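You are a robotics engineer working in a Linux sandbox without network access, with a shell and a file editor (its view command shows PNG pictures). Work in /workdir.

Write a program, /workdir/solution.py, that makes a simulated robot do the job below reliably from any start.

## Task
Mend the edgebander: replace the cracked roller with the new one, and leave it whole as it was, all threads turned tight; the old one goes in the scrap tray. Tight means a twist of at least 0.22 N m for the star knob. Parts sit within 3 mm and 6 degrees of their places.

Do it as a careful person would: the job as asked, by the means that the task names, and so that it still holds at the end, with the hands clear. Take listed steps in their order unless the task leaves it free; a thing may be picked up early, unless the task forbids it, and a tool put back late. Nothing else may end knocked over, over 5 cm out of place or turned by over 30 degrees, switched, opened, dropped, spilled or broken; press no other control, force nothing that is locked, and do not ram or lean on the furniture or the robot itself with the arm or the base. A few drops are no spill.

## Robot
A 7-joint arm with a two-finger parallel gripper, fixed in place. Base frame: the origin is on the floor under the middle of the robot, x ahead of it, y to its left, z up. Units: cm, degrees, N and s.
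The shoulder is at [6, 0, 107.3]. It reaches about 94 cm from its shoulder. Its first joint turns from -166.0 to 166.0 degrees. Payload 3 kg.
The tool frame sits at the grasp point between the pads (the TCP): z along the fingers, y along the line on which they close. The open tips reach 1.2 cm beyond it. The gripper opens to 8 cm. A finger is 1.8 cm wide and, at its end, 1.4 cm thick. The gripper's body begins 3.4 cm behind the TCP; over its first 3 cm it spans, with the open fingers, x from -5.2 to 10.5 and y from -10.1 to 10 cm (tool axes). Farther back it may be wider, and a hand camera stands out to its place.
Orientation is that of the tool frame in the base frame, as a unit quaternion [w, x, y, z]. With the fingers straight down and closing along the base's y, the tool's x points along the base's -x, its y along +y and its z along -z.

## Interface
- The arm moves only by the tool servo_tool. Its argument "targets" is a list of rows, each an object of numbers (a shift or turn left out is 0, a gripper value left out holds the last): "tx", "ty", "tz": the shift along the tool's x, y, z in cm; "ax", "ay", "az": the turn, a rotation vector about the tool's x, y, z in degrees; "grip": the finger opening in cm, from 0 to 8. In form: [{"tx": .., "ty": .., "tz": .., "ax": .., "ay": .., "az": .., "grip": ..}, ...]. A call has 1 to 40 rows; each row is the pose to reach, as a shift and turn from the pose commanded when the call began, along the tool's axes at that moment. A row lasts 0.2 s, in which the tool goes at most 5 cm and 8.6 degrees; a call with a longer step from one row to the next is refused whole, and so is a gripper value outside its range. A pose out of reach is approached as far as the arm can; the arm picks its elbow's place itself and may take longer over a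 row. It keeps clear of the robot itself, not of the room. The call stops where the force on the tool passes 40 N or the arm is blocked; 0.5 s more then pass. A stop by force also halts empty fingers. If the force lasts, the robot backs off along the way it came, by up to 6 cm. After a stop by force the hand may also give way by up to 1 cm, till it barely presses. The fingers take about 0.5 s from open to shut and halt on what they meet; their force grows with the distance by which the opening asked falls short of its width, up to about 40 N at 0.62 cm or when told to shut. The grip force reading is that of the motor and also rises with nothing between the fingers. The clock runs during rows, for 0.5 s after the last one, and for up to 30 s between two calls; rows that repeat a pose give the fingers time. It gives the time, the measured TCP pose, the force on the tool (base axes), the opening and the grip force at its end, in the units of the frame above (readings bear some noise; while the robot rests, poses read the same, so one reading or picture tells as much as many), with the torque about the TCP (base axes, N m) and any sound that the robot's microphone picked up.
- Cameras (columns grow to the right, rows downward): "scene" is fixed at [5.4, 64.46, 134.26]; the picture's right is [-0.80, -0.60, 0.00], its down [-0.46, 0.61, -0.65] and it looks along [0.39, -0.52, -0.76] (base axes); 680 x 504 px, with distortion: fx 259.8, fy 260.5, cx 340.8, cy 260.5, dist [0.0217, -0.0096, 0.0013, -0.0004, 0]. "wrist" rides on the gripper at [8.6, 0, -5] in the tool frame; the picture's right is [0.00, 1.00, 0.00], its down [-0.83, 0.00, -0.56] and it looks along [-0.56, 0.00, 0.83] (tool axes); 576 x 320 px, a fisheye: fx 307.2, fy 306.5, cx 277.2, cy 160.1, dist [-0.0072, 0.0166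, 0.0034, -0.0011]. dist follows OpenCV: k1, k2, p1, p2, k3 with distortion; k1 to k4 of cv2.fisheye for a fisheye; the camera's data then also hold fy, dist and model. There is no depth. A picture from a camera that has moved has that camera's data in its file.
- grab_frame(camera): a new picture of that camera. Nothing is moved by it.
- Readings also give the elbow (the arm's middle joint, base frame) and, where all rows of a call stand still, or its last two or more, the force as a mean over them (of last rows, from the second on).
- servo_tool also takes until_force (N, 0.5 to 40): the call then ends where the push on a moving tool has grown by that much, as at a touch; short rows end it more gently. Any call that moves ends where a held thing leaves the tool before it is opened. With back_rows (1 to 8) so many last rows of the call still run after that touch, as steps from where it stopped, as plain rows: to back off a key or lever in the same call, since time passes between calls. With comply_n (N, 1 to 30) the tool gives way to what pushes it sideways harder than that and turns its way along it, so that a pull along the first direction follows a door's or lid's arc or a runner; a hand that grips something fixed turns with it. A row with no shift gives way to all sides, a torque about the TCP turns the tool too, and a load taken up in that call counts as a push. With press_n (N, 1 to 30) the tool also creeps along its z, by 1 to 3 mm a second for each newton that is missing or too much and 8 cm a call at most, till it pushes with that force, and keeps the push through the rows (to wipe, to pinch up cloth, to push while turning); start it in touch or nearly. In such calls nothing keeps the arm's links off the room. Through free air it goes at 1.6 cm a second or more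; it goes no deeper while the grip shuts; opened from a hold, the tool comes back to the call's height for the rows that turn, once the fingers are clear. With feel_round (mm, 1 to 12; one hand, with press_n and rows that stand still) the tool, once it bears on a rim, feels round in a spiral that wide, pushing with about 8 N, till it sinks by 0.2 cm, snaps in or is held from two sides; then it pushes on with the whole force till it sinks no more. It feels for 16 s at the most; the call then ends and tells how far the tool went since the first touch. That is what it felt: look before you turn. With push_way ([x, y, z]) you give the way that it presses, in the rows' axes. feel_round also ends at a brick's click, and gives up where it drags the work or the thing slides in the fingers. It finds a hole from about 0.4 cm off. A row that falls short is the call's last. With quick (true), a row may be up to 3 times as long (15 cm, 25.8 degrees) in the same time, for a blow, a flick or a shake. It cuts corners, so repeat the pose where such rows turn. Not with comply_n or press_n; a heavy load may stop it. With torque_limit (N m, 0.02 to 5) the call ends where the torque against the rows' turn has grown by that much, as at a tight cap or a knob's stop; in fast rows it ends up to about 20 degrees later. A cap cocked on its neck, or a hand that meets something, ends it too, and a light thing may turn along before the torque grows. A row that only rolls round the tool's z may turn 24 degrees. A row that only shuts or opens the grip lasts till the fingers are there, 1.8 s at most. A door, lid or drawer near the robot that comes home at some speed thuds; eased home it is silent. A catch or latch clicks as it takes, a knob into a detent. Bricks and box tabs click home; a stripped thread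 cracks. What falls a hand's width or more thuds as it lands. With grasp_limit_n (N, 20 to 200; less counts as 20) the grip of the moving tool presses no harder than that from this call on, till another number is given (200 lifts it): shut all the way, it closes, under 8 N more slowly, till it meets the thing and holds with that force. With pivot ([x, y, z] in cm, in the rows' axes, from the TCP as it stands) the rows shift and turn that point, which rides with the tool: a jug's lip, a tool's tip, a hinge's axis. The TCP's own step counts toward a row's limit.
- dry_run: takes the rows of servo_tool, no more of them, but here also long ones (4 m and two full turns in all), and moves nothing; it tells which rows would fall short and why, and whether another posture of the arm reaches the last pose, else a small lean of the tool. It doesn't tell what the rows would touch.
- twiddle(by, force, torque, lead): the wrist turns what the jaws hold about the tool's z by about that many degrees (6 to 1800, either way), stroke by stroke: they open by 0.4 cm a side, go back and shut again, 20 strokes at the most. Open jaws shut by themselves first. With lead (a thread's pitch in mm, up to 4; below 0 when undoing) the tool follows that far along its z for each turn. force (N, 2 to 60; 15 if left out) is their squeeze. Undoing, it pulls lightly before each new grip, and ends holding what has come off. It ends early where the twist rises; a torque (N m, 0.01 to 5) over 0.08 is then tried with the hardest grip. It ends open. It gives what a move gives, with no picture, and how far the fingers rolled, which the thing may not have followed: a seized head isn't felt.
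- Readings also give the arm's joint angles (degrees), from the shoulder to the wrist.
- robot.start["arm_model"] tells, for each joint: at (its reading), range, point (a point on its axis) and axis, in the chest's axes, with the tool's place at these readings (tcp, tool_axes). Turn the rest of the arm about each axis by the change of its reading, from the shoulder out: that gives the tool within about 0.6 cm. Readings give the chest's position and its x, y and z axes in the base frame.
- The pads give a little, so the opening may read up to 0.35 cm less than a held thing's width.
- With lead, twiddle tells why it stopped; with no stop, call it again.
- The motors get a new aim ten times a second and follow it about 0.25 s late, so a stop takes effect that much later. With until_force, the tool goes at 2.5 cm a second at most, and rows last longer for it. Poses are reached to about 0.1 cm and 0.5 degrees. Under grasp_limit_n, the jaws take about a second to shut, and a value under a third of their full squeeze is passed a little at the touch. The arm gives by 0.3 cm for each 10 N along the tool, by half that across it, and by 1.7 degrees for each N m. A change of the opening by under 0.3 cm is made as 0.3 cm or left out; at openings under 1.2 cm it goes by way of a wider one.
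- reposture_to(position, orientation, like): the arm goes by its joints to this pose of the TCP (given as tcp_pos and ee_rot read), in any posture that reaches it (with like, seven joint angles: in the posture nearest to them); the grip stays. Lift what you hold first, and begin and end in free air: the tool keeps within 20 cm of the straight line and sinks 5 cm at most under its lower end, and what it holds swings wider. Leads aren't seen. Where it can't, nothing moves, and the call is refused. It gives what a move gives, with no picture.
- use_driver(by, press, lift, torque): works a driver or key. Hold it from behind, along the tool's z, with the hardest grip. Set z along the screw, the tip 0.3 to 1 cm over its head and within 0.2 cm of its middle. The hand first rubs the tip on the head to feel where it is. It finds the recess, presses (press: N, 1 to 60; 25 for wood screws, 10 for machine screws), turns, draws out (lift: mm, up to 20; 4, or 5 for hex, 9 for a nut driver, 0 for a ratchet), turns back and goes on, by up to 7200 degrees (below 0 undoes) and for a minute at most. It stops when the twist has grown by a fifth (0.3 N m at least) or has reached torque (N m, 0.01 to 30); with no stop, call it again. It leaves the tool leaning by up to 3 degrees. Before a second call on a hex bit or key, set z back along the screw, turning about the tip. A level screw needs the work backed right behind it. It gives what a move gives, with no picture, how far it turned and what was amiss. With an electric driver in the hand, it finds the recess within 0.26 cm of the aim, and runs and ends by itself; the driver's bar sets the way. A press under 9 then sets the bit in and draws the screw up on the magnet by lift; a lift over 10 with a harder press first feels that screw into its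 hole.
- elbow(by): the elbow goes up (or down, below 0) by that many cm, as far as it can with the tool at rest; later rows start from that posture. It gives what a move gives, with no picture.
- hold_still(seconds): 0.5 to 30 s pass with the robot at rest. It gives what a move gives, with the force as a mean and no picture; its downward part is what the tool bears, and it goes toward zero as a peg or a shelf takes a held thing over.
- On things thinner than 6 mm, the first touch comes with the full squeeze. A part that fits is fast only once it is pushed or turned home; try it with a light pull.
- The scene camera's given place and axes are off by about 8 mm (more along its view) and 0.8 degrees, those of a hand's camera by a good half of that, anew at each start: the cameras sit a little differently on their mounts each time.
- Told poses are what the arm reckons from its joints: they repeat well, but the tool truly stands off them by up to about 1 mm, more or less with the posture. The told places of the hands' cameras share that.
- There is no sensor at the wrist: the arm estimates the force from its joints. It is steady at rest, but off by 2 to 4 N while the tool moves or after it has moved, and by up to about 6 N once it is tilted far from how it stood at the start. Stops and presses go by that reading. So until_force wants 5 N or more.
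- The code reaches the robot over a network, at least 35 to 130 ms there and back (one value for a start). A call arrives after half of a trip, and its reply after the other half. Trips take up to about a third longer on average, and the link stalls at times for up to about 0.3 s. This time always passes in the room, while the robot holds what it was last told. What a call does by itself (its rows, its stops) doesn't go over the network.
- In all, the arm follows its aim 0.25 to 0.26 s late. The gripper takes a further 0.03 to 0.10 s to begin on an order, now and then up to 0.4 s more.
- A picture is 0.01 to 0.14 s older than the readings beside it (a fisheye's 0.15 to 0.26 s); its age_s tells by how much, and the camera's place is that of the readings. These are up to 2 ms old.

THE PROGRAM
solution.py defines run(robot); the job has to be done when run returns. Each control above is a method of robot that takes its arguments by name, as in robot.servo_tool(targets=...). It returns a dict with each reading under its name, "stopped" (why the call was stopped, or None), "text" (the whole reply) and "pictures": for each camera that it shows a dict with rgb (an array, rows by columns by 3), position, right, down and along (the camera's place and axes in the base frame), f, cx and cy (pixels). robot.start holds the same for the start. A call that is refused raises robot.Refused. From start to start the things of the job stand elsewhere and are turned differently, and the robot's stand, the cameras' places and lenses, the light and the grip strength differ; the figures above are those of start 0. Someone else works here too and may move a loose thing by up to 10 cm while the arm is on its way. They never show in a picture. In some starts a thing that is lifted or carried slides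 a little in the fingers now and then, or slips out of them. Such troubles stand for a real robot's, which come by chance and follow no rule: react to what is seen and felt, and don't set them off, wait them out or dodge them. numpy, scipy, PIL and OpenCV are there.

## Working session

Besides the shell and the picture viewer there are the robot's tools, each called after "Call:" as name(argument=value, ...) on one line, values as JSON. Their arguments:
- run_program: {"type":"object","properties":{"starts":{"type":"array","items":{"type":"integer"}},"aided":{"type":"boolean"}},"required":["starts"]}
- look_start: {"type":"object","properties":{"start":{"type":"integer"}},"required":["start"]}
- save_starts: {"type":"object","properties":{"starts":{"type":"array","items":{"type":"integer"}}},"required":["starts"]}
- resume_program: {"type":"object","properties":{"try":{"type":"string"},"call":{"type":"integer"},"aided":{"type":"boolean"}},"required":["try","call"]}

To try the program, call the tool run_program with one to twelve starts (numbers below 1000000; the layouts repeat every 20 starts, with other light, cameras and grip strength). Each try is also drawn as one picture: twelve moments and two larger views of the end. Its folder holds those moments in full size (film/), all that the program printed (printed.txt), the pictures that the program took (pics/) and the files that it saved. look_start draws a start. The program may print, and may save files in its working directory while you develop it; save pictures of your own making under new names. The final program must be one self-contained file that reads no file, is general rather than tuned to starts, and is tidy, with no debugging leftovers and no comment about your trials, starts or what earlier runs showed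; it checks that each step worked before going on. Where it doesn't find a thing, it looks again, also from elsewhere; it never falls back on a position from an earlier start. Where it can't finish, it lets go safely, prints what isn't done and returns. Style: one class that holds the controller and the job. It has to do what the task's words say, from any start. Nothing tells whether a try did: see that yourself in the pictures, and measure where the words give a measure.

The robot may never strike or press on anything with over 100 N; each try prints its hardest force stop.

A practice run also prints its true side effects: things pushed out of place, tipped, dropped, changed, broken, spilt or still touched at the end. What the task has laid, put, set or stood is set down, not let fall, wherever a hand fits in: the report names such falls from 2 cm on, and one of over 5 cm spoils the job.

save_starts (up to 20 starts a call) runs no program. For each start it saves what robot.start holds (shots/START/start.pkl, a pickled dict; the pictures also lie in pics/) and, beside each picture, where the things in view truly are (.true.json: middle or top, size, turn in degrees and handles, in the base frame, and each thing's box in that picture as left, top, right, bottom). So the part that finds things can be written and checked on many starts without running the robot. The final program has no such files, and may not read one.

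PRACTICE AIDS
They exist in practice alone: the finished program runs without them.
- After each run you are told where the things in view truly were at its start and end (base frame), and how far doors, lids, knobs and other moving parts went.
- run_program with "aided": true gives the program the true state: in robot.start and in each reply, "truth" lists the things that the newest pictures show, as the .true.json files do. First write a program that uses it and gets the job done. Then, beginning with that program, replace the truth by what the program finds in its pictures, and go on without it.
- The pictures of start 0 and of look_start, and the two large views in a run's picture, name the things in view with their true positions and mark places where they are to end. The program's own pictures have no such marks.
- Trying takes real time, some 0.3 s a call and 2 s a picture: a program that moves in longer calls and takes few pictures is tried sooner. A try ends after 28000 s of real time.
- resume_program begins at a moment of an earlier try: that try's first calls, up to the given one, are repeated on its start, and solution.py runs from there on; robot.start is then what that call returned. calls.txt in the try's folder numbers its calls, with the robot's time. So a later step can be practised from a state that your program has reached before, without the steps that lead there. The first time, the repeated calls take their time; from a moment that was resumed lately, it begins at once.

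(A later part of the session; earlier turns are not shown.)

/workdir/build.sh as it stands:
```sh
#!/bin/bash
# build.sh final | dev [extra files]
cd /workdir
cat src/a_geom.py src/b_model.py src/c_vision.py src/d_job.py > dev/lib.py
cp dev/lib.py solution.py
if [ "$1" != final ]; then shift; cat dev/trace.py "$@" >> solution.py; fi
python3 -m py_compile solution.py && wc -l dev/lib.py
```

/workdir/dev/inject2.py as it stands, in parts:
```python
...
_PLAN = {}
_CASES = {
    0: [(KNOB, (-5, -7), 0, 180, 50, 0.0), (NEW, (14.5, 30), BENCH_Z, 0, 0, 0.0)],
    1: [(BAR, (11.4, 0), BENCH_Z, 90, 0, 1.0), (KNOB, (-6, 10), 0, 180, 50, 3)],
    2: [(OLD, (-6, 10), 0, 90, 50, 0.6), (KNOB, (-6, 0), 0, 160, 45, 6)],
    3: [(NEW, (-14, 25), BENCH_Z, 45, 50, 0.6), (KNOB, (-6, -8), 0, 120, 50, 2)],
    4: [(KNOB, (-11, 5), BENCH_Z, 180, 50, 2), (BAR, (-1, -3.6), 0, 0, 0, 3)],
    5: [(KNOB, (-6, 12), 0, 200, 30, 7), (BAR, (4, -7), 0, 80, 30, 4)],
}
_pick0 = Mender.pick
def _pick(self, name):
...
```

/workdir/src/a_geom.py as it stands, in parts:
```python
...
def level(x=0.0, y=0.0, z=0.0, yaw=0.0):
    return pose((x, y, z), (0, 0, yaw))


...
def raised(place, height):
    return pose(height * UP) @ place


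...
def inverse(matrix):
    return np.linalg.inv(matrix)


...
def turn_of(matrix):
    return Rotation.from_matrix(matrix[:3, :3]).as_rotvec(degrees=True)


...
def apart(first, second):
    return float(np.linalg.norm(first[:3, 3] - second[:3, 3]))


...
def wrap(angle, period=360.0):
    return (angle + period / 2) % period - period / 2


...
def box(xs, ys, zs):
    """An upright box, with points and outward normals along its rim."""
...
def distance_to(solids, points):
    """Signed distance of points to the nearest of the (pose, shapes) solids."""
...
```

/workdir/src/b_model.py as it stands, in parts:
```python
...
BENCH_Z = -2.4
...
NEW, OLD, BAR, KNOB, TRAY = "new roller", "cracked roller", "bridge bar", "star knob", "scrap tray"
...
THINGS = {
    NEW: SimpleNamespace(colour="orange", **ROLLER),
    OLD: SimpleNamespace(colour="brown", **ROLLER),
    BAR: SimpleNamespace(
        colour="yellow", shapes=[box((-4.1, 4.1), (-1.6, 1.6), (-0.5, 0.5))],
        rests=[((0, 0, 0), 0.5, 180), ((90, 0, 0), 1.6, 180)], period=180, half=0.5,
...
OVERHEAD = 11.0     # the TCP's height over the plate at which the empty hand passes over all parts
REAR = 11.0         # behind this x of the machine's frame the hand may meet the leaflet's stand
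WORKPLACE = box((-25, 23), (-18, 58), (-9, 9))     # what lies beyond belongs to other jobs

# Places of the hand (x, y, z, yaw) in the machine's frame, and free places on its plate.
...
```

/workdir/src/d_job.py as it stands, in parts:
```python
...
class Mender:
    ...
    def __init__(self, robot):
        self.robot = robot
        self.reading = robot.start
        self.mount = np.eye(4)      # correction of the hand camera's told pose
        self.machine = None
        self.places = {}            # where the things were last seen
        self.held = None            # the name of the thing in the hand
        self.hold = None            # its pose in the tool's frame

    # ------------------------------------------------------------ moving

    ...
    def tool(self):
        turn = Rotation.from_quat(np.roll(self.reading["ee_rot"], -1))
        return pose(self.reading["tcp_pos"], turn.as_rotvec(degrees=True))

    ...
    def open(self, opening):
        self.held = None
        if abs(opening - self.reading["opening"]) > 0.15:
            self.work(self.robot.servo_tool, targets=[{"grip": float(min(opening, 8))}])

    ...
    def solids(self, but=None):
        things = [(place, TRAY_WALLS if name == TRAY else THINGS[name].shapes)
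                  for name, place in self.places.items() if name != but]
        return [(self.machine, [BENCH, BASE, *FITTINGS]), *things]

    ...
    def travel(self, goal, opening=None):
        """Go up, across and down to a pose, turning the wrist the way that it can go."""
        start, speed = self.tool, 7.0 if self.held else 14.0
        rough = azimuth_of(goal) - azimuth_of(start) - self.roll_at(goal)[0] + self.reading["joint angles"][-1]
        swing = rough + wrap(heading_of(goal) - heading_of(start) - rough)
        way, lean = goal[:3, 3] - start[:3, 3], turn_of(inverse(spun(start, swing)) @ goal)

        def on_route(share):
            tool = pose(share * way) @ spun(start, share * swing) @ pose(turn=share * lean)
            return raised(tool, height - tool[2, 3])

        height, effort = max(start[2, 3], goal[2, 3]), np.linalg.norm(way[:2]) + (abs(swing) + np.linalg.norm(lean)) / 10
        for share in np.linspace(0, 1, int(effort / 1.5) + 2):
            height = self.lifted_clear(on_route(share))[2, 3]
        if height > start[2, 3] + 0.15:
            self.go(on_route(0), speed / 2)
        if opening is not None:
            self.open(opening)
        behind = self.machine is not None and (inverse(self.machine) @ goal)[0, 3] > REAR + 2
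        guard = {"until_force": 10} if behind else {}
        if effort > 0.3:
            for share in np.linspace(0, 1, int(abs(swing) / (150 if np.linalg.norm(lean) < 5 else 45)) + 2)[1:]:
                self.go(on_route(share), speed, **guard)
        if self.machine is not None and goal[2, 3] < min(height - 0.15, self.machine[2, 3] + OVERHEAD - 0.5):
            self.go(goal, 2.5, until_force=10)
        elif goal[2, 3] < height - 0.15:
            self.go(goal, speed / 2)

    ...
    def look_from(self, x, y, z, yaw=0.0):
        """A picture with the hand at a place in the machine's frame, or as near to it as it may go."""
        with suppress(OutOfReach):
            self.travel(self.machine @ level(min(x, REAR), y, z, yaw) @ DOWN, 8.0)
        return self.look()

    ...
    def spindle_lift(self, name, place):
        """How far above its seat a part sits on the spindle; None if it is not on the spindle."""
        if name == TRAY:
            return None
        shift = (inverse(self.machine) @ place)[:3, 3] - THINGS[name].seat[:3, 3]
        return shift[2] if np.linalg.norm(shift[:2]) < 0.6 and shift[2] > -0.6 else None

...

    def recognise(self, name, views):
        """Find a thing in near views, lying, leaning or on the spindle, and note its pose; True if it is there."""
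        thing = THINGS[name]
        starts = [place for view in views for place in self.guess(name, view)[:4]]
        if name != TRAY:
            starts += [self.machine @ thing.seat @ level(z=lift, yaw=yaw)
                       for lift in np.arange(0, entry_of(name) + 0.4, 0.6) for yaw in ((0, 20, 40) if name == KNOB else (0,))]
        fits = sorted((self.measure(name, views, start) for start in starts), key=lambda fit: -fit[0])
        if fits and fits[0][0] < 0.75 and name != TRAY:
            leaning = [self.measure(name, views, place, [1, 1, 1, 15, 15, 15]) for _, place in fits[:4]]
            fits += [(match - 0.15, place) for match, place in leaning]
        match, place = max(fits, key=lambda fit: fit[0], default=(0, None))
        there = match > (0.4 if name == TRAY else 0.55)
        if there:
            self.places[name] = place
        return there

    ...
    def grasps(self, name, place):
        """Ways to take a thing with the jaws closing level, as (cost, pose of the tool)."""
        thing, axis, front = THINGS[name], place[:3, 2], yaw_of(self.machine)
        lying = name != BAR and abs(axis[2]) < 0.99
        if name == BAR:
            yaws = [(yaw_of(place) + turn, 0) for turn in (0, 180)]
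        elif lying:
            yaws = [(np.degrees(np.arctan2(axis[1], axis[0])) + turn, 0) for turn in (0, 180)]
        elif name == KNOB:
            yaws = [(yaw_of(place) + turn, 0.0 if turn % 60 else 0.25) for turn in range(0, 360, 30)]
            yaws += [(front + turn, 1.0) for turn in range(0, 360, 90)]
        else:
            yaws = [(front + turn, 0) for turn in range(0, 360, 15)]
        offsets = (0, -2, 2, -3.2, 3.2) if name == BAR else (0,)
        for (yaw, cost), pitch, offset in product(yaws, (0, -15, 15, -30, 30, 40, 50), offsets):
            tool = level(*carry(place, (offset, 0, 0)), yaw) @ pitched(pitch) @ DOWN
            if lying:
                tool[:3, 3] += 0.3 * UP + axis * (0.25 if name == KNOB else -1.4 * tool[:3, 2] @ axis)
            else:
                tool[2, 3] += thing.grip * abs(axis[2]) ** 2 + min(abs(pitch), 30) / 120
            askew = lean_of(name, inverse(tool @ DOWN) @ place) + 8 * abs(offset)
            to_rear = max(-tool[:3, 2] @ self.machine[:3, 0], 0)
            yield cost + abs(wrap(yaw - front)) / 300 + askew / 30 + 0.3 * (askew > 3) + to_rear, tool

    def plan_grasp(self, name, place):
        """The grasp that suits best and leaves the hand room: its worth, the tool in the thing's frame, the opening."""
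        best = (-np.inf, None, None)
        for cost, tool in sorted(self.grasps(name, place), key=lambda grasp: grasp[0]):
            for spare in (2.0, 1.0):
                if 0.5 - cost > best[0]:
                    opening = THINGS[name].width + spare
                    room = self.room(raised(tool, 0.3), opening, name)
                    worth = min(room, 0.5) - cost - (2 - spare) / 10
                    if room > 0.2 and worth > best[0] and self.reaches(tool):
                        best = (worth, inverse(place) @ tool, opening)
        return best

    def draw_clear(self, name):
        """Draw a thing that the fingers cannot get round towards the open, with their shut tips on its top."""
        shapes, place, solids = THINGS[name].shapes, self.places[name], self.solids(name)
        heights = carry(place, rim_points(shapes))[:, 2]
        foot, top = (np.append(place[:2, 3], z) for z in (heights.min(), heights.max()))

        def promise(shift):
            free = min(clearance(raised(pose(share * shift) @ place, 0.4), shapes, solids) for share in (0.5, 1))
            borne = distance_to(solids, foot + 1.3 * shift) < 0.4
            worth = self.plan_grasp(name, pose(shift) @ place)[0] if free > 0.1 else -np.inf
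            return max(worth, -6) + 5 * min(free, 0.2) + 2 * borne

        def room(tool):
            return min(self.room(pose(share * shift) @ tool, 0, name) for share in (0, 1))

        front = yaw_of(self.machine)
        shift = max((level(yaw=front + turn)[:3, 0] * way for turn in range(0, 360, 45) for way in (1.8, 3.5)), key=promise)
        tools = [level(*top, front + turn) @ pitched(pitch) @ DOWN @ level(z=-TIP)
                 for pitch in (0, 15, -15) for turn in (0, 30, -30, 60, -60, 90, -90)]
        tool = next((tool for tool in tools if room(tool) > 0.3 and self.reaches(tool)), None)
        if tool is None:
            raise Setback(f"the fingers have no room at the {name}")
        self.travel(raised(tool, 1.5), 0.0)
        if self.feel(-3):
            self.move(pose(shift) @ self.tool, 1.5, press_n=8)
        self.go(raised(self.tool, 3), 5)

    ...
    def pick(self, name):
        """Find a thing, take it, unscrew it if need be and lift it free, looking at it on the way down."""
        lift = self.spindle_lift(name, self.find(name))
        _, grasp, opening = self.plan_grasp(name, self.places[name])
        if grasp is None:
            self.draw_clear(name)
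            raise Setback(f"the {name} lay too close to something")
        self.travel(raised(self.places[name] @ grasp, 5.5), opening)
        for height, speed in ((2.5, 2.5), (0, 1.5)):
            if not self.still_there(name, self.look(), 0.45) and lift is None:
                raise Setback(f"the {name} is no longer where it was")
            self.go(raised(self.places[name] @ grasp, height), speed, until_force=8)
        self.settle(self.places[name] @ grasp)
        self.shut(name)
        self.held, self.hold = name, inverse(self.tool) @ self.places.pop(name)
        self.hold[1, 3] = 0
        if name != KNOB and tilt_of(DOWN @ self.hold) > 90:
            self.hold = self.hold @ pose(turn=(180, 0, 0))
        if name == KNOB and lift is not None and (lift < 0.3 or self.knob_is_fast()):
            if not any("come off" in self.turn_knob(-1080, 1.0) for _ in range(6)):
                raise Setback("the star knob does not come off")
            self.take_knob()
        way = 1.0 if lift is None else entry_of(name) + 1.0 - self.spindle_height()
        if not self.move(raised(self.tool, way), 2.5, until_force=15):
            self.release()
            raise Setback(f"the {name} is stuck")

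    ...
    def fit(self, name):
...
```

Call:
run_program(starts=[140,141,142,143,144,145], aided=true)

```text
start 140: the program ran to its end; ended at 442 s after 146 calls; force stops 0; side effects: none; picture: runs/019_start140/film.png
truly, at the start (base frame, cm): roller middle [14.7, 56.3, 76.1], turned -36.0 degrees; bridge bar middle [40.4, 46.0, 81.6], turned -45.0 degrees; star knob middle [38.6, 44.3, 83.2], turned -45.0 degrees; cracked roller middle [38.6, 44.3, 78.9], turned -45.0 degrees; scrap top [21.0, 65.1, 74.4], turned 125.0 degrees; scrap tray middle [21.0, 65.1, 75.4], turned 125.0 degrees
truly, at the end (base frame, cm): roller middle [14.7, 56.3, 76.1], turned -36.0 degrees; bridge bar middle [40.4, 46.0, 81.6], turned -45.0 degrees; star knob middle [41.3, 36.8, 77.5], turned -39.0 degrees; cracked roller middle [38.6, 44.3, 78.9], turned -45.0 degrees; scrap top [21.0, 65.1, 74.4], turned 125.0 degrees; screw foot middle [48.3, 24.6, 75.6], turned -45.0 degrees; screw foot middle [54.3, 30.6, 75.6], turned -45.0 degrees; screw foot middle [60.3, 36.6, 75.6], turned -45.0 degrees; leg socket middle [54.2, 18.6, 75.7], turned -51.0 degrees; leg socket middle [60.2, 24.6, 75.7], turned -47.0 degrees; screw foot middle [66.3, 42.6, 75.6], turned -45.0 degrees; leg socket middle [66.2, 30.6, 75.7], turned -43.0 degrees; leg socket middle [72.3, 36.7, 75.7], turned -39.0 degrees; scrap tray middle [21.0, 65.1, 75.4], turned 125.0 degrees; edgebander leaflet middle [48.4, 73.8, 87.3], turned -27.0 degrees
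Setback in the step 'take off the star knob': staged drop.
Setback in the step 'take off the star knob': the star knob is stuck.
Setback in the step 'take off the star knob': the star knob is stuck.
Setback in the step 'take off the star knob': the hand did not get through (stopped in row 7: the force on the tool changed by as much as was asked; the commanded pose now lies on the row's line, as far along as the tool got).
Setback in the step 'take off the star knob': the hand did not get through (stopped in row 6: the force on the tool changed by as much as was asked; the commanded pose now lies on the row's line, as far along as the tool got).
Setback in the step 'take off the star knob': the hand did not get through (stopped in row 7: the force on the tool changed by as much as was asked; the commanded pose now lies on the row's line, as far along as the tool got).
Not done: take off the star knob; take off the bridge bar; put the cracked roller in the scrap tray; fit the new roller; fit the bridge bar; screw the star knob tight; see that the cracked roller is still in the tray.

start 141: the program ran to its end; ended at 422 s after 166 calls; force stops 0; side effects: none; picture: runs/019_start141/film.png
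truly, at the start (base frame, cm): roller middle [12.5, 42.8, 76.1], turned -105.0 degrees; bridge bar middle [36.8, 35.4, 81.6], turned -45.0 degrees; star knob middle [35.1, 33.7, 83.2], turned -45.0 degrees; cracked roller middle [35.1, 33.7, 78.9], turned -45.0 degrees; scrap top [7.1, 62.2, 74.4], turned -45.0 degrees; screw foot middle [44.8, 13.9, 75.6], turned -45.0 degrees; leg socket middle [50.7, 8.0, 75.7], turned -51.0 degrees; screw foot middle [50.8, 19.9, 75.6], turned -45.0 degrees; leg socket middle [56.7, 14.0, 75.7], turned -47.0 degrees; screw foot middle [56.8, 26.0, 75.6], turned -45.0 degrees; leg socket middle [62.7, 20.0, 75.7], turned -43.0 degrees
truly, at the end (base frame, cm): roller middle [12.5, 42.8, 76.1], turned -105.0 degrees; bridge bar middle [42.9, 41.6, 74.5], turned 45.0 degrees; star knob middle [37.0, 23.0, 77.5], turned -104.0 degrees; cracked roller middle [35.1, 33.7, 78.9], turned -45.0 degrees; scrap top [7.1, 62.2, 74.4], turned -45.0 degrees; screw foot middle [56.8, 26.0, 75.6], turned -45.0 degrees; screw foot middle [62.8, 32.0, 75.6], turned -45.0 degrees; screw foot middle [50.8, 19.9, 75.6], turned -45.0 degrees; screw foot middle [44.8, 13.9, 75.6], turned -45.0 degrees; leg socket middle [62.7, 20.0, 75.7], turned -43.0 degrees; leg socket middle [68.7, 26.0, 75.7], turned -39.0 degrees; leg socket middle [56.7, 14.0, 75.7], turned -47.0 degrees; edgebander leaflet middle [37.1, 76.5, 87.3], turned -35.0 degrees; leg socket middle [50.7, 8.0, 75.7], turned -51.0 degrees; scrap tray middle [7.1, 62.2, 75.4], turned -45.0 degrees
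Setback in the step 'take off the star knob': staged drop.
Setback in the step 'take off the bridge bar': staged drop.
Setback in the step 'take off the bridge bar': the fingers have no room at the bridge bar.
Setback in the step 'take off the bridge bar': the fingers have no room at the bridge bar.
Setback in the step 'take off the bridge bar': the fingers have no room at the bridge bar.
Setback in the step 'take off the bridge bar': the fingers have no room at the bridge bar.
Setback in the step 'take off the bridge bar': the fingers have no room at the bridge bar.
Not done: take off the bridge bar; put the cracked roller in the scrap tray; fit the new roller; fit the bridge bar; screw the star knob tight; see that the cracked roller is still in the tray.

start 142: the program ran to its end; ended at 771 s after 357 calls; force stops 0; side effects: eb knob on the floor; picture: runs/019_start142/film.png
truly, at the start (base frame, cm): roller middle [26.0, 51.9, 76.1], turned 153.0 degrees; bridge bar middle [47.4, 39.0, 81.6], turned -45.0 degrees; star knob middle [45.7, 37.2, 83.2], turned -45.0 degrees; cracked roller middle [45.7, 37.2, 78.9], turned -45.0 degrees; scrap top [17.7, 65.8, 74.4], turned -45.0 degrees; screw foot middle [55.4, 17.5, 75.6], turned -45.0 degrees; screw foot middle [61.4, 23.5, 75.6], turned -45.0 degrees; screw foot middle [67.4, 29.5, 75.6], turned -45.0 degrees; leg socket middle [61.3, 11.6, 75.7], turned -51.0 degrees; edgebander leaflet middle [59.1, 61.3, 87.3], turned -56.0 degrees; leg socket middle [67.3, 17.6, 75.7], turned -47.0 degrees
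truly, at the end (base frame, cm): roller middle [26.0, 51.9, 76.1], turned 153.0 degrees; bridge bar middle [47.4, 39.0, 81.6], turned -45.0 degrees; cracked roller middle [45.7, 37.2, 78.9], turned -45.0 degrees; scrap top [17.7, 65.8, 74.4], turned -45.0 degrees; scrap tray middle [17.7, 65.8, 75.4], turned -45.0 degrees
Setback in the step 'take off the star knob': staged drop.
Setback in the step 'take off the star knob': the star knob is nowhere to be seen.
Setback in the step 'take off the star knob': the star knob is nowhere to be seen.
Setback in the step 'take off the star knob': the star knob is nowhere to be seen.
Setback in the step 'take off the star knob': the star knob is nowhere to be seen.
Setback in the step 'take off the star knob': the star knob is nowhere to be seen.
Not done: take off the star knob; take off the bridge bar; put the cracked roller in the scrap tray; fit the new roller; fit the bridge bar; screw the star knob tight; see that the cracked roller is still in the tray.

start 143: the program ran to its end; ended at 891 s after 404 calls; force stops 1, the hardest at 40 N; side effects: none; picture: runs/019_start143/film.png
truly, at the start (base frame, cm): roller middle [14.6, 43.3, 76.1], turned -104.0 degrees; bridge bar middle [40.4, 39.0, 81.6], turned -45.0 degrees; star knob middle [38.6, 37.2, 83.2], turned -45.0 degrees; cracked roller middle [38.6, 37.2, 78.9], turned -45.0 degrees; scrap top [12.7, 56.7, 74.4], turned -124.0 degrees; screw foot middle [48.3, 17.5, 75.6], turned -45.0 degrees; leg socket middle [54.2, 11.5, 75.7], turned -51.0 degrees; screw foot middle [54.3, 23.5, 75.6], turned -45.0 degrees; leg socket middle [60.2, 17.5, 75.7], turned -47.0 degrees; screw foot middle [60.3, 29.5, 75.6], turned -45.0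 degrees; leg socket middle [66.3, 23.5, 75.7], turned -43.0 degrees; screw foot middle [66.3, 35.5, 75.6], turned -45.0 degrees; leg socket middle [72.3, 29.6, 75.7], turned -39.0 degrees
truly, at the end (base frame, cm): roller middle [14.6, 43.3, 76.1], turned -104.0 degrees; bridge bar middle [40.4, 39.0, 81.6], turned -45.0 degrees; star knob middle [47.3, 21.1, 75.5], turned 0.0 degrees; cracked roller middle [38.6, 37.2, 78.9], turned -45.0 degrees; scrap top [12.7, 56.7, 74.4], turned -124.0 degrees; scrap tray middle [12.7, 56.7, 75.4], turned -124.0 degrees; edgebander leaflet middle [46.2, 68.5, 87.3], turned -43.0 degrees
Setback in the step 'take off the star knob': staged drop.
Setback in the step 'take off the star knob': the star knob is nowhere to be seen.
Setback in the step 'take off the star knob': the star knob is nowhere to be seen.
Setback in the step 'take off the star knob': the star knob is nowhere to be seen.
Setback in the step 'take off the star knob': the star knob is nowhere to be seen.
Setback in the step 'take off the star knob': the hand did not get through (stopped in row 4: the force on the tool passed its limit at 40 N (the readings are from after the stop); the commanded pose is now the measured one).
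Not done: take off the star knob; take off the bridge bar; put the cracked roller in the scrap tray; fit the new roller; fit the bridge bar; screw the star knob tight; see that the cracked roller is still in the tray.

start 144: the program ran to its end; ended at 547 s after 227 calls; force stops 1, the hardest at 40 N; side effects: eb knob on the floor; picture: runs/019_start144/film.png
truly, at the start (base frame, cm): roller middle [53.2, -29.0, 76.1], turned 127.0 degrees; bridge bar middle [35.4, -43.9, 81.6], turned -135.0 degrees; star knob middle [33.7, -42.1, 83.2], turned -135.0 degrees; cracked roller middle [33.7, -42.1, 78.9], turned -135.0 degrees; scrap top [62.2, -14.1, 74.4], turned -135.0 degrees; screw foot middle [13.9, -51.8, 75.6], turned -135.0 degrees; screw foot middle [19.9, -57.8, 75.6], turned -135.0 degrees; screw foot middle [26.0, -63.9, 75.6], turned -135.0 degrees
truly, at the end (base frame, cm): roller middle [53.2, -29.0, 76.1], turned 127.0 degrees; bridge bar middle [35.4, -43.9, 81.6], turned -135.0 degrees; cracked roller middle [33.7, -42.1, 78.9], turned -135.0 degrees; scrap top [62.2, -14.1, 74.4], turned -135.0 degrees; screw foot middle [19.9, -57.8, 75.6], turned -135.0 degrees; screw foot middle [13.9, -51.8, 75.6], turned -135.0 degrees; screw foot middle [26.0, -63.9, 75.6], turned -135.0 degrees; screw foot middle [32.0, -69.9, 75.6], turned -135.0 degrees; leg socket middle [14.0, -63.8, 75.7], turned -137.0 degrees; leg socket middle [8.0, -57.8, 75.7], turned -141.0 degrees; leg socket middle [20.0, -69.8, 75.7], turned -133.0 degrees; edgebander leaflet middle [73.8, -46.5, 87.3], turned -116.0 degrees; leg socket middle [26.0, -75.8, 75.7], turned -129.0 degrees; scrap tray middle [62.2, -14.1, 75.4], turned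 -135.0 degrees
Setback in the step 'take off the star knob': staged drop.
Setback in the step 'take off the star knob': the fingers have no room at the star knob.
Setback in the step 'take off the star knob': the fingers have no room at the star knob.
Setback in the step 'take off the star knob': the fingers have no room at the star knob.
Setback in the step 'take off the star knob': the hand did not get through (stopped in row 4: the force on the tool passed its limit at 40 N (the readings are from after the stop); the commanded pose is now the measured one).
Setback in the step 'take off the star knob': the fingers have no room at the star knob.
Not done: take off the star knob; take off the bridge bar; put the cracked roller in the scrap tray; fit the new roller; fit the bridge bar; screw the star knob tight; see that the cracked roller is still in the tray.

start 145: the program ran to its end; ended at 822 s after 329 calls; force stops 0; side effects: none; picture: runs/019_start145/film.png
truly, at the start (base frame, cm): roller middle [24.3, 54.0, 76.1], turned -152.0 degrees; bridge bar middle [47.4, 46.0, 81.6], turned -45.0 degrees; star knob middle [45.7, 44.3, 83.2], turned -45.0 degrees; cracked roller middle [45.7, 44.3, 78.9], turned -45.0 degrees; scrap top [15.9, 63.4, 74.4], turned 171.0 degrees; scrap tray middle [15.9, 63.4, 75.4], turned 171.0 degrees
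truly, at the end (base frame, cm): roller middle [45.7, 44.3, 78.9], turned -122.0 degrees; bridge bar middle [47.5, 46.0, 81.6], turned -45.0 degrees; star knob middle [45.7, 44.3, 83.2], turned -51.0 degrees; cracked roller middle [15.9, 63.6, 76.5], turned -45.0 degrees; scrap top [15.9, 63.4, 74.4], turned 171.0 degrees; scrap tray middle [15.9, 63.4, 75.4], turned 171.0 degrees
Setback in the step 'take off the star knob': staged drop.
Setback in the step 'take off the bridge bar': staged drop.
Setback in the step 'take off the bridge bar': the bridge bar is no longer where it was.
Setback in the step 'take off the bridge bar': the bridge bar lay too close to something.
The edgebander is mended.
```

```bash
cd /workdir && f() { grep -v "^   measure\|^      dry" | sed 's/^ *//; s/stopped in row//; s/the force on the tool//; s/{.until_force.: /{u/' | cut -c1-135; }; echo == 143; grep -E "TRUE star|INJECT drop" runs/019_start143/log.txt | tail -3 | f; grep -B9 "passed its limit" runs/019_start143/log.txt | f | tail -9 | head -8; echo == 144; grep -E "TRUE star|INJECT drop|recognise star" runs/019_start144/log.txt | tail -7| f;  grep -B12 -m1 "passed its limit" runs/019_start144/log.txt | f; echo == 140; grep -A200 "INJECT drop" runs/019_start140/log.txt | f | grep -E "INJECT|TRUE|recogn|plan_|SETB|STOP" | head -20
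```

```text
== 143
#1 pic 1 scene TRUE roller ([14.6, 43.3, 76.1], -104.0, 0) TRUE bridge bar ([40.4, 39.0, 81.6], -45.0, 0) TRUE star knob ([38.6, 37.2, 
INJECT drop of star knob (-5.96 -7.92 6.03 y162.0 t50.0)
#78 pic 20 wrist TRUE star knob [ -5.05 -17.64  -0.87] y45 t56
#398 pic 167 wrist
#399 servo t882  (8.16 -13.98 11.00 y0.0 t0.2) o8.00 F[-0.8, 0.3, -1.3] Tz-0.05 q7 -38  
#400 pic 168 wrist
recognise star knob NO
inspect [star knob (1.18 48.46 -0.94 y-5.0 t58.0)]
#401 servo t888  (1.30 44.46 11.17 y-0.1 t0.3) o8.00 F[-1.8, 0.0, -0.7] Tz0.03 q7 22  
#402 pic 169 wrist
#403 servo t890  (1.13 50.57 11.18 y0.0 t0.3) o8.00 F[-1.2, -2.4, -1.2] Tz0.10 q7 28 STOP  4:  passed its limit at 40 N (the readings a
== 144
recognise star knob NO
recognise star knob NO
recognise star knob NO
recognise star knob NO
recognise star knob NO
recognise star knob NO
recognise star knob (0.37 -0.83 2.01 y131.6 t87.6)
recognise star knob NO
#200 servo t499  (-5.40 3.63 24.06 y0.0 t0.2) o7.99 F[-0.7, 0.5, 0.1] Tz-0.12 q7 33  
#201 servo t503  (-5.95 37.99 24.02 y-0.1 t0.2) o7.99 F[-0.8, -1.4, -0.6] Tz0.07 q7 63  
#202 pic 76 wrist
#203 pic 77 scene
inspect [star knob (1.47 47.48 -0.94 y85.0 t58.0)]
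#204 servo t505  (1.42 43.55 24.05 y-0.1 t0.1) o7.99 F[-2.4, 1.0, 0.0] Tz0.04 q7 61  
#205 servo t508  (1.51 43.38 11.05 y0.0 t0.1) o7.99 F[-0.3, -1.6, 1.9] Tz0.25 q7 66  
#206 pic 78 wrist
#207 servo t509  (1.52 50.53 10.92 y0.1 t0.6) o7.99 F[-1.7, -2.9, 0.1] Tz-0.09 q7 69 STOP  4:  passed its limit at 40 N (the readings a
== 140
INJECT drop of star knob (-4.99 -6.95 1.68 y-138.2 t49.7)
SETBACK in take_off : staged drop
#75 pic 20 wrist TRUE star knob [-3.53 -6.99  1.12] y26 t0
recognise star knob (-3.61 -6.95 1.18 y-34.0 t0.0)
plan_grasp [(-3.61 -6.95 2.03 y86.0 t0.0) 5.40]
#89 servo t332 {u15} (-3.09 -6.96 2.05 y86.1 t0.1) o3.92 F[1.7, 1.4, -0.5] Tz-0.06 q7 -36 STOP  3:  changed by as much as was asked; th
SETBACK in pick : the star knob is stuck
#95 pic 25 wrist TRUE star knob [-3.38 -7.42  1.12] y12 t0
plan_grasp [(-3.46 -7.38 2.05 y-77.5 t0.0) 5.40]
#107 servo t380 {u15} (-2.95 -7.18 2.05 y-80.4 t0.3) o3.82 F[1.9, 4.6, -5.0] Tz-0.73 q7 116 STOP  3:  changed by as much as was asked; 
SETBACK in pick : the star knob is stuck
#113 pic 28 wrist TRUE star knob [-3.24 -7.28  1.12] y6 t0
plan_grasp [(-3.40 -7.22 2.04 y66.4 t0.0) 5.40]
#121 servo t402 {u8} (-3.42 -7.20 3.43 y65.8 t0.0) o5.36 F[0.5, 0.5, 1.7] Tz-0.02 q7 -22 STOP  7:  changed by as much as was asked; the
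SETBACK in pick : the hand did not get through ( 7:  changed by as much as was asked; the commanded pose now lies on the row's line, as
plan_grasp [(-3.37 -7.20 2.01 y66.2 t0.0) 5.40]
#133 servo t421 {u8} (-3.38 -7.25 3.41 y66.1 t0.5) o5.36 F[-0.4, -1.2, 2.6] Tz0.05 q7 -22 STOP  6:  changed by as much as was asked; th
SETBACK in pick : the hand did not get through ( 6:  changed by as much as was asked; the commanded pose now lies on the row's line, as
plan_grasp [(-3.40 -7.23 1.99 y65.8 t0.0) 5.40]
#145 servo t440 {u8} (-3.36 -7.19 3.43 y65.7 t0.2) o5.36 F[2.0, 0.8, 1.7] Tz-0.10 q7 -22 STOP  7:  changed by as much as was asked; the
```

```bash
cd /workdir && python3 - <<'EOF'
def rep(a,b):
    global s
    assert s.count(a)==1, (s.count(a), a)
    s=s.replace(a,b)
p='src/b_model.py'; s=open(p).read()
rep('''REAR = 11.0         # behind this x of the machine's frame the hand may meet the leaflet's stand
WORKPLACE = box((-25, 23), (-18, 58), (-9, 9))     # what lies beyond belongs to other jobs
''','''FREE_UP_TO = np.array([11.0, 43.0])                 # beyond this x and y stand the leaflet and the wall
WORKPLACE = box((-25, 23), (-19, 54), (-9, 9))      # what lies outside belongs to other jobs
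''')
open(p,'w').write(s)
p='src/d_job.py'; s=open(p).read()
rep('''        behind = self.machine is not None and (inverse(self.machine) @ goal)[0, 3] > REAR + 2
        guard = {"until_force": 10} if behind else {}
''','''        beyond = self.machine is not None and np.any((inverse(self.machine) @ goal)[:2, 3] > FREE_UP_TO + 2)
        guard = {"until_force": 10} if beyond else {}
''')
rep('level(min(x, REAR), y, z, yaw)','level(*np.minimum((x, y), FREE_UP_TO), z, yaw)')
rep('''        match, place = max(fits, key=lambda fit: fit[0], default=(0, None))
''','''        match, place = max((fit for fit in fits if self.possible(name, fit[1])), key=lambda fit: fit[0], default=(0, None))
''')
rep('''    def recognise(self''','''    def possible(self, name, place):
        """Whether a thing can be at a place: not in the middle of something else."""
        on_spindle = self.spindle_lift(name, place) is not None
        return name == TRAY or on_spindle or distance_to(self.solids(name), place[:3, 3]) > 0.1

    def recognise(self''')
rep('''        self.hold = None            # its pose in the tool's frame
''','''        self.hold = None            # its pose in the tool's frame
        self.failed_grasps = []     # poses of the tool at which a grasp went wrong
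''')
rep('''            yield cost + abs(wrap(yaw - front)) / 300 + askew / 30 + 0.3 * (askew > 3) + to_rear, tool
''','''            failures = sum(apart(tool, other) < 1 and np.linalg.norm(turn_of(inverse(other) @ tool)) < 10
                           for other in self.failed_grasps)
            yield cost + abs(wrap(yaw - front)) / 300 + askew / 30 + 0.3 * (askew > 3) + to_rear + failures, tool
''')
rep('''                    opening = THINGS[name].width + spare
                    room = self.room(raised(tool, 0.3), opening, name)
''','''                    room = min(self.room(raised(tool, 0.3), width + gap, name) for gap in (spare, 0))
''')
rep('''                        best = (worth, inverse(place) @ tool, opening)
''','''                        best = (worth, inverse(place) @ tool, width + spare)
''')
rep('''        best = (-np.inf, None, None)
''','''        best, width = (-np.inf, None, None), THINGS[name].width
''')
rep('for pitch in (0, 15, -15) for turn in','for pitch in (0, 15, -15, 30, 45) for turn in')
rep('''1.5, press_n=8)''','''1.5, press_n=8, push_way=(-self.tool[2, :3]).tolist())''')
rep('''        self.travel(raised(self.places[name] @ grasp, 5.5), opening)
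''','''        self.failed_grasps.append(self.places[name] @ grasp)
        self.travel(raised(self.places[name] @ grasp, 5.5), opening)
''')
rep('''        self.held, self.hold = name, inverse(self.tool) @ self.places.pop(name)
''','''        self.failed_grasps.pop()
        self.held, self.hold = name, inverse(self.tool) @ self.places.pop(name)
''')
open(p,'w').write(s)
s=open('/workdir/dev/inject2.py').read()
a=s.index('_CASES = {'); b=s.index('_pick0 =')
s=s[:a]+'''_CASES = {
    0: [(KNOB, (-5, -7), 0, 180, 50, 0.0), (NEW, (14.5, 30), BENCH_Z, 0, 0, 0.0)],
    1: [(BAR, (11.4, 0), BENCH_Z, 90, 0, 1.0), (KNOB, (-4.1, 10), 0, 15, 0, 0)],
    2: [(OLD, (-6, 10), 0, 90, 50, 0.6), (KNOB, (-4.2, 2), 0, 0, 20, 0)],
    3: [(NEW, (-14, 25), BENCH_Z, 45, 50, 0.6), (BAR, (-6.3, -3), 0, 70, 0, 0)],
}
'''+s[b:]
open('/workdir/dev/inject2.py','w').write(s)
EOF
./build.sh dev dev/inject2.py
```

```text
1116 dev/lib.py
```

Call:
run_program(starts=[160,161,162,163], aided=true)

```text
start 160: the program ran to its end; ended at 760 s after 282 calls; force stops 0; side effects: none; picture: runs/020_start160/film.png
truly, at the start (base frame, cm): roller middle [14.8, 56.3, 76.1], turned -36.0 degrees; bridge bar middle [40.4, 46.0, 81.6], turned -45.0 degrees; star knob middle [38.6, 44.3, 83.2], turned -45.0 degrees; cracked roller middle [38.6, 44.3, 78.9], turned -45.0 degrees; scrap top [21.0, 65.1, 74.4], turned 125.0 degrees; screw foot middle [48.3, 24.5, 75.6], turned -45.0 degrees; leg socket middle [54.2, 18.6, 75.7], turned -51.0 degrees; screw foot middle [54.3, 30.5, 75.6], turned -45.0 degrees; leg socket middle [60.2, 24.6, 75.7], turned -47.0 degrees; screw foot middle [60.3, 36.6, 75.6], turned -45.0 degrees; leg socket middle [66.3, 30.6, 75.7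], turned -43.0 degrees
truly, at the end (base frame, cm): roller middle [38.6, 44.3, 78.9], turned -31.0 degrees; bridge bar middle [40.4, 46.0, 81.6], turned -45.0 degrees; star knob middle [38.6, 44.3, 83.2], turned -51.0 degrees; cracked roller middle [21.3, 65.2, 76.5], turned -45.0 degrees; scrap top [21.0, 65.1, 74.4], turned 125.0 degrees; scrap tray middle [21.0, 65.1, 75.4], turned 125.0 degrees; edgebander leaflet middle [49.6, 75.2, 87.3], turned -31.0 degrees
Setback in the step 'take off the star knob': staged drop.
Setback in the step 'fit the new roller': staged drop.
The edgebander is mended.

start 161: the program ran to its end; ended at 779 s after 290 calls; force stops 0; side effects: none; picture: runs/020_start161/film.png
truly, at the start (base frame, cm): roller middle [12.5, 42.8, 76.1], turned -105.0 degrees; bridge bar middle [36.8, 35.4, 81.6], turned -45.0 degrees; star knob middle [35.1, 33.7, 83.2], turned -45.0 degrees; cracked roller middle [35.1, 33.7, 78.9], turned -45.0 degrees; scrap top [7.1, 62.2, 74.4], turned -45.0 degrees; screw foot middle [56.8, 26.0, 75.6], turned -45.0 degrees; screw foot middle [50.8, 19.9, 75.6], turned -45.0 degrees; screw foot middle [62.8, 32.0, 75.6], turned -45.0 degrees; screw foot middle [44.8, 13.9, 75.6], turned -45.0 degrees; edgebander leaflet middle [37.1, 76.5, 87.3], turned -35.0 degrees; leg socket middle [62.7, 20.0, 75.7], turned -43.0 degrees; leg socket middle [56.7, 14.0, 75.7], turned -47.0 degrees; leg socket middle [68.7, 26.0, 75.7], turned -39.0 degrees; leg socket middle [50.7, 8.0, 75.7], turned -51.0 degrees
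truly, at the end (base frame, cm): roller middle [35.1, 33.6, 78.9], turned -90.0 degrees; bridge bar middle [36.8, 35.4, 81.6], turned -45.0 degrees; star knob middle [35.1, 33.7, 83.2], turned 134.0 degrees; cracked roller middle [7.4, 62.6, 76.5], turned -45.0 degrees; scrap top [7.1, 62.2, 74.4], turned -45.0 degrees; scrap tray middle [7.1, 62.2, 75.4], turned -45.0 degrees; edgebander leaflet middle [37.1, 76.5, 87.3], turned -35.0 degrees
Setback in the step 'take off the star knob': staged drop.
Setback in the step 'take off the bridge bar': staged drop.
Setback in the step 'take off the bridge bar': the bridge bar lay too close to something.
The edgebander is mended.

start 162: the program ran to its end; ended at 843 s after 348 calls; force stops 0; side effects: none; picture: runs/020_start162/film.png
truly, at the start (base frame, cm): roller middle [26.0, 51.9, 76.1], turned 153.0 degrees; bridge bar middle [47.4, 39.0, 81.6], turned -45.0 degrees; star knob middle [45.7, 37.2, 83.2], turned -45.0 degrees; cracked roller middle [45.7, 37.2, 78.9], turned -45.0 degrees; scrap top [17.7, 65.8, 74.4], turned -45.0 degrees; scrap tray middle [17.7, 65.8, 75.4], turned -45.0 degrees
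truly, at the end (base frame, cm): roller middle [45.7, 37.2, 78.9], turned 152.0 degrees; bridge bar middle [47.4, 39.0, 81.6], turned -45.0 degrees; star knob middle [45.7, 37.2, 83.2], turned 71.0 degrees; cracked roller middle [17.9, 66.1, 76.5], turned -60.0 degrees; scrap top [17.7, 65.8, 74.4], turned -45.0 degrees; scrap tray middle [17.7, 65.8, 75.4], turned -45.0 degrees; edgebander leaflet middle [59.1, 61.3, 87.3], turned -56.0 degrees
Setback in the step 'take off the star knob': staged drop.
Setback in the step 'put the cracked roller in the scrap tray': staged drop.
Setback in the step 'put the cracked roller in the scrap tray': the cracked roller lay too close to something.
The edgebander is mended.

start 163: the program ran to its end; ended at 797 s after 319 calls; force stops 0; side effects: none; picture: runs/020_start163/film.png
truly, at the start (base frame, cm): roller middle [14.6, 43.3, 76.1], turned -104.0 degrees; bridge bar middle [40.4, 39.0, 81.6], turned -45.0 degrees; star knob middle [38.6, 37.2, 83.2], turned -45.0 degrees; cracked roller middle [38.6, 37.2, 78.9], turned -45.0 degrees; scrap top [12.7, 56.7, 74.4], turned -124.0 degrees; screw foot middle [48.3, 17.5, 75.6], turned -45.0 degrees; screw foot middle [54.3, 23.5, 75.6], turned -45.0 degrees; screw foot middle [60.3, 29.5, 75.6], turned -45.0 degrees; leg socket middle [54.2, 11.5, 75.7], turned -51.0 degrees; leg socket middle [60.2, 17.5, 75.7], turned -47.0 degrees; leg socket middle [66.3, 23.5, 75.7], turned -43.0 degrees; screw foot middle [66.3, 35.5, 75.6], turned -45.0 degrees
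truly, at the end (base frame, cm): roller middle [38.6, 37.2, 78.9], turned -143.0 degrees; bridge bar middle [40.3, 38.9, 81.6], turned -45.0 degrees; star knob middle [38.6, 37.2, 83.2], turned 135.0 degrees; cracked roller middle [12.8, 56.9, 76.5], turned -45.0 degrees; scrap top [12.7, 56.7, 74.4], turned -124.0 degrees; scrap tray middle [12.7, 56.7, 75.4], turned -124.0 degrees; edgebander leaflet middle [46.2, 68.5, 87.3], turned -43.0 degrees
Setback in the step 'take off the bridge bar': staged drop.
Setback in the step 'fit the new roller': staged drop.
Setback in the step 'fit the new roller': the arm does not reach.
The edgebander is mended.
```

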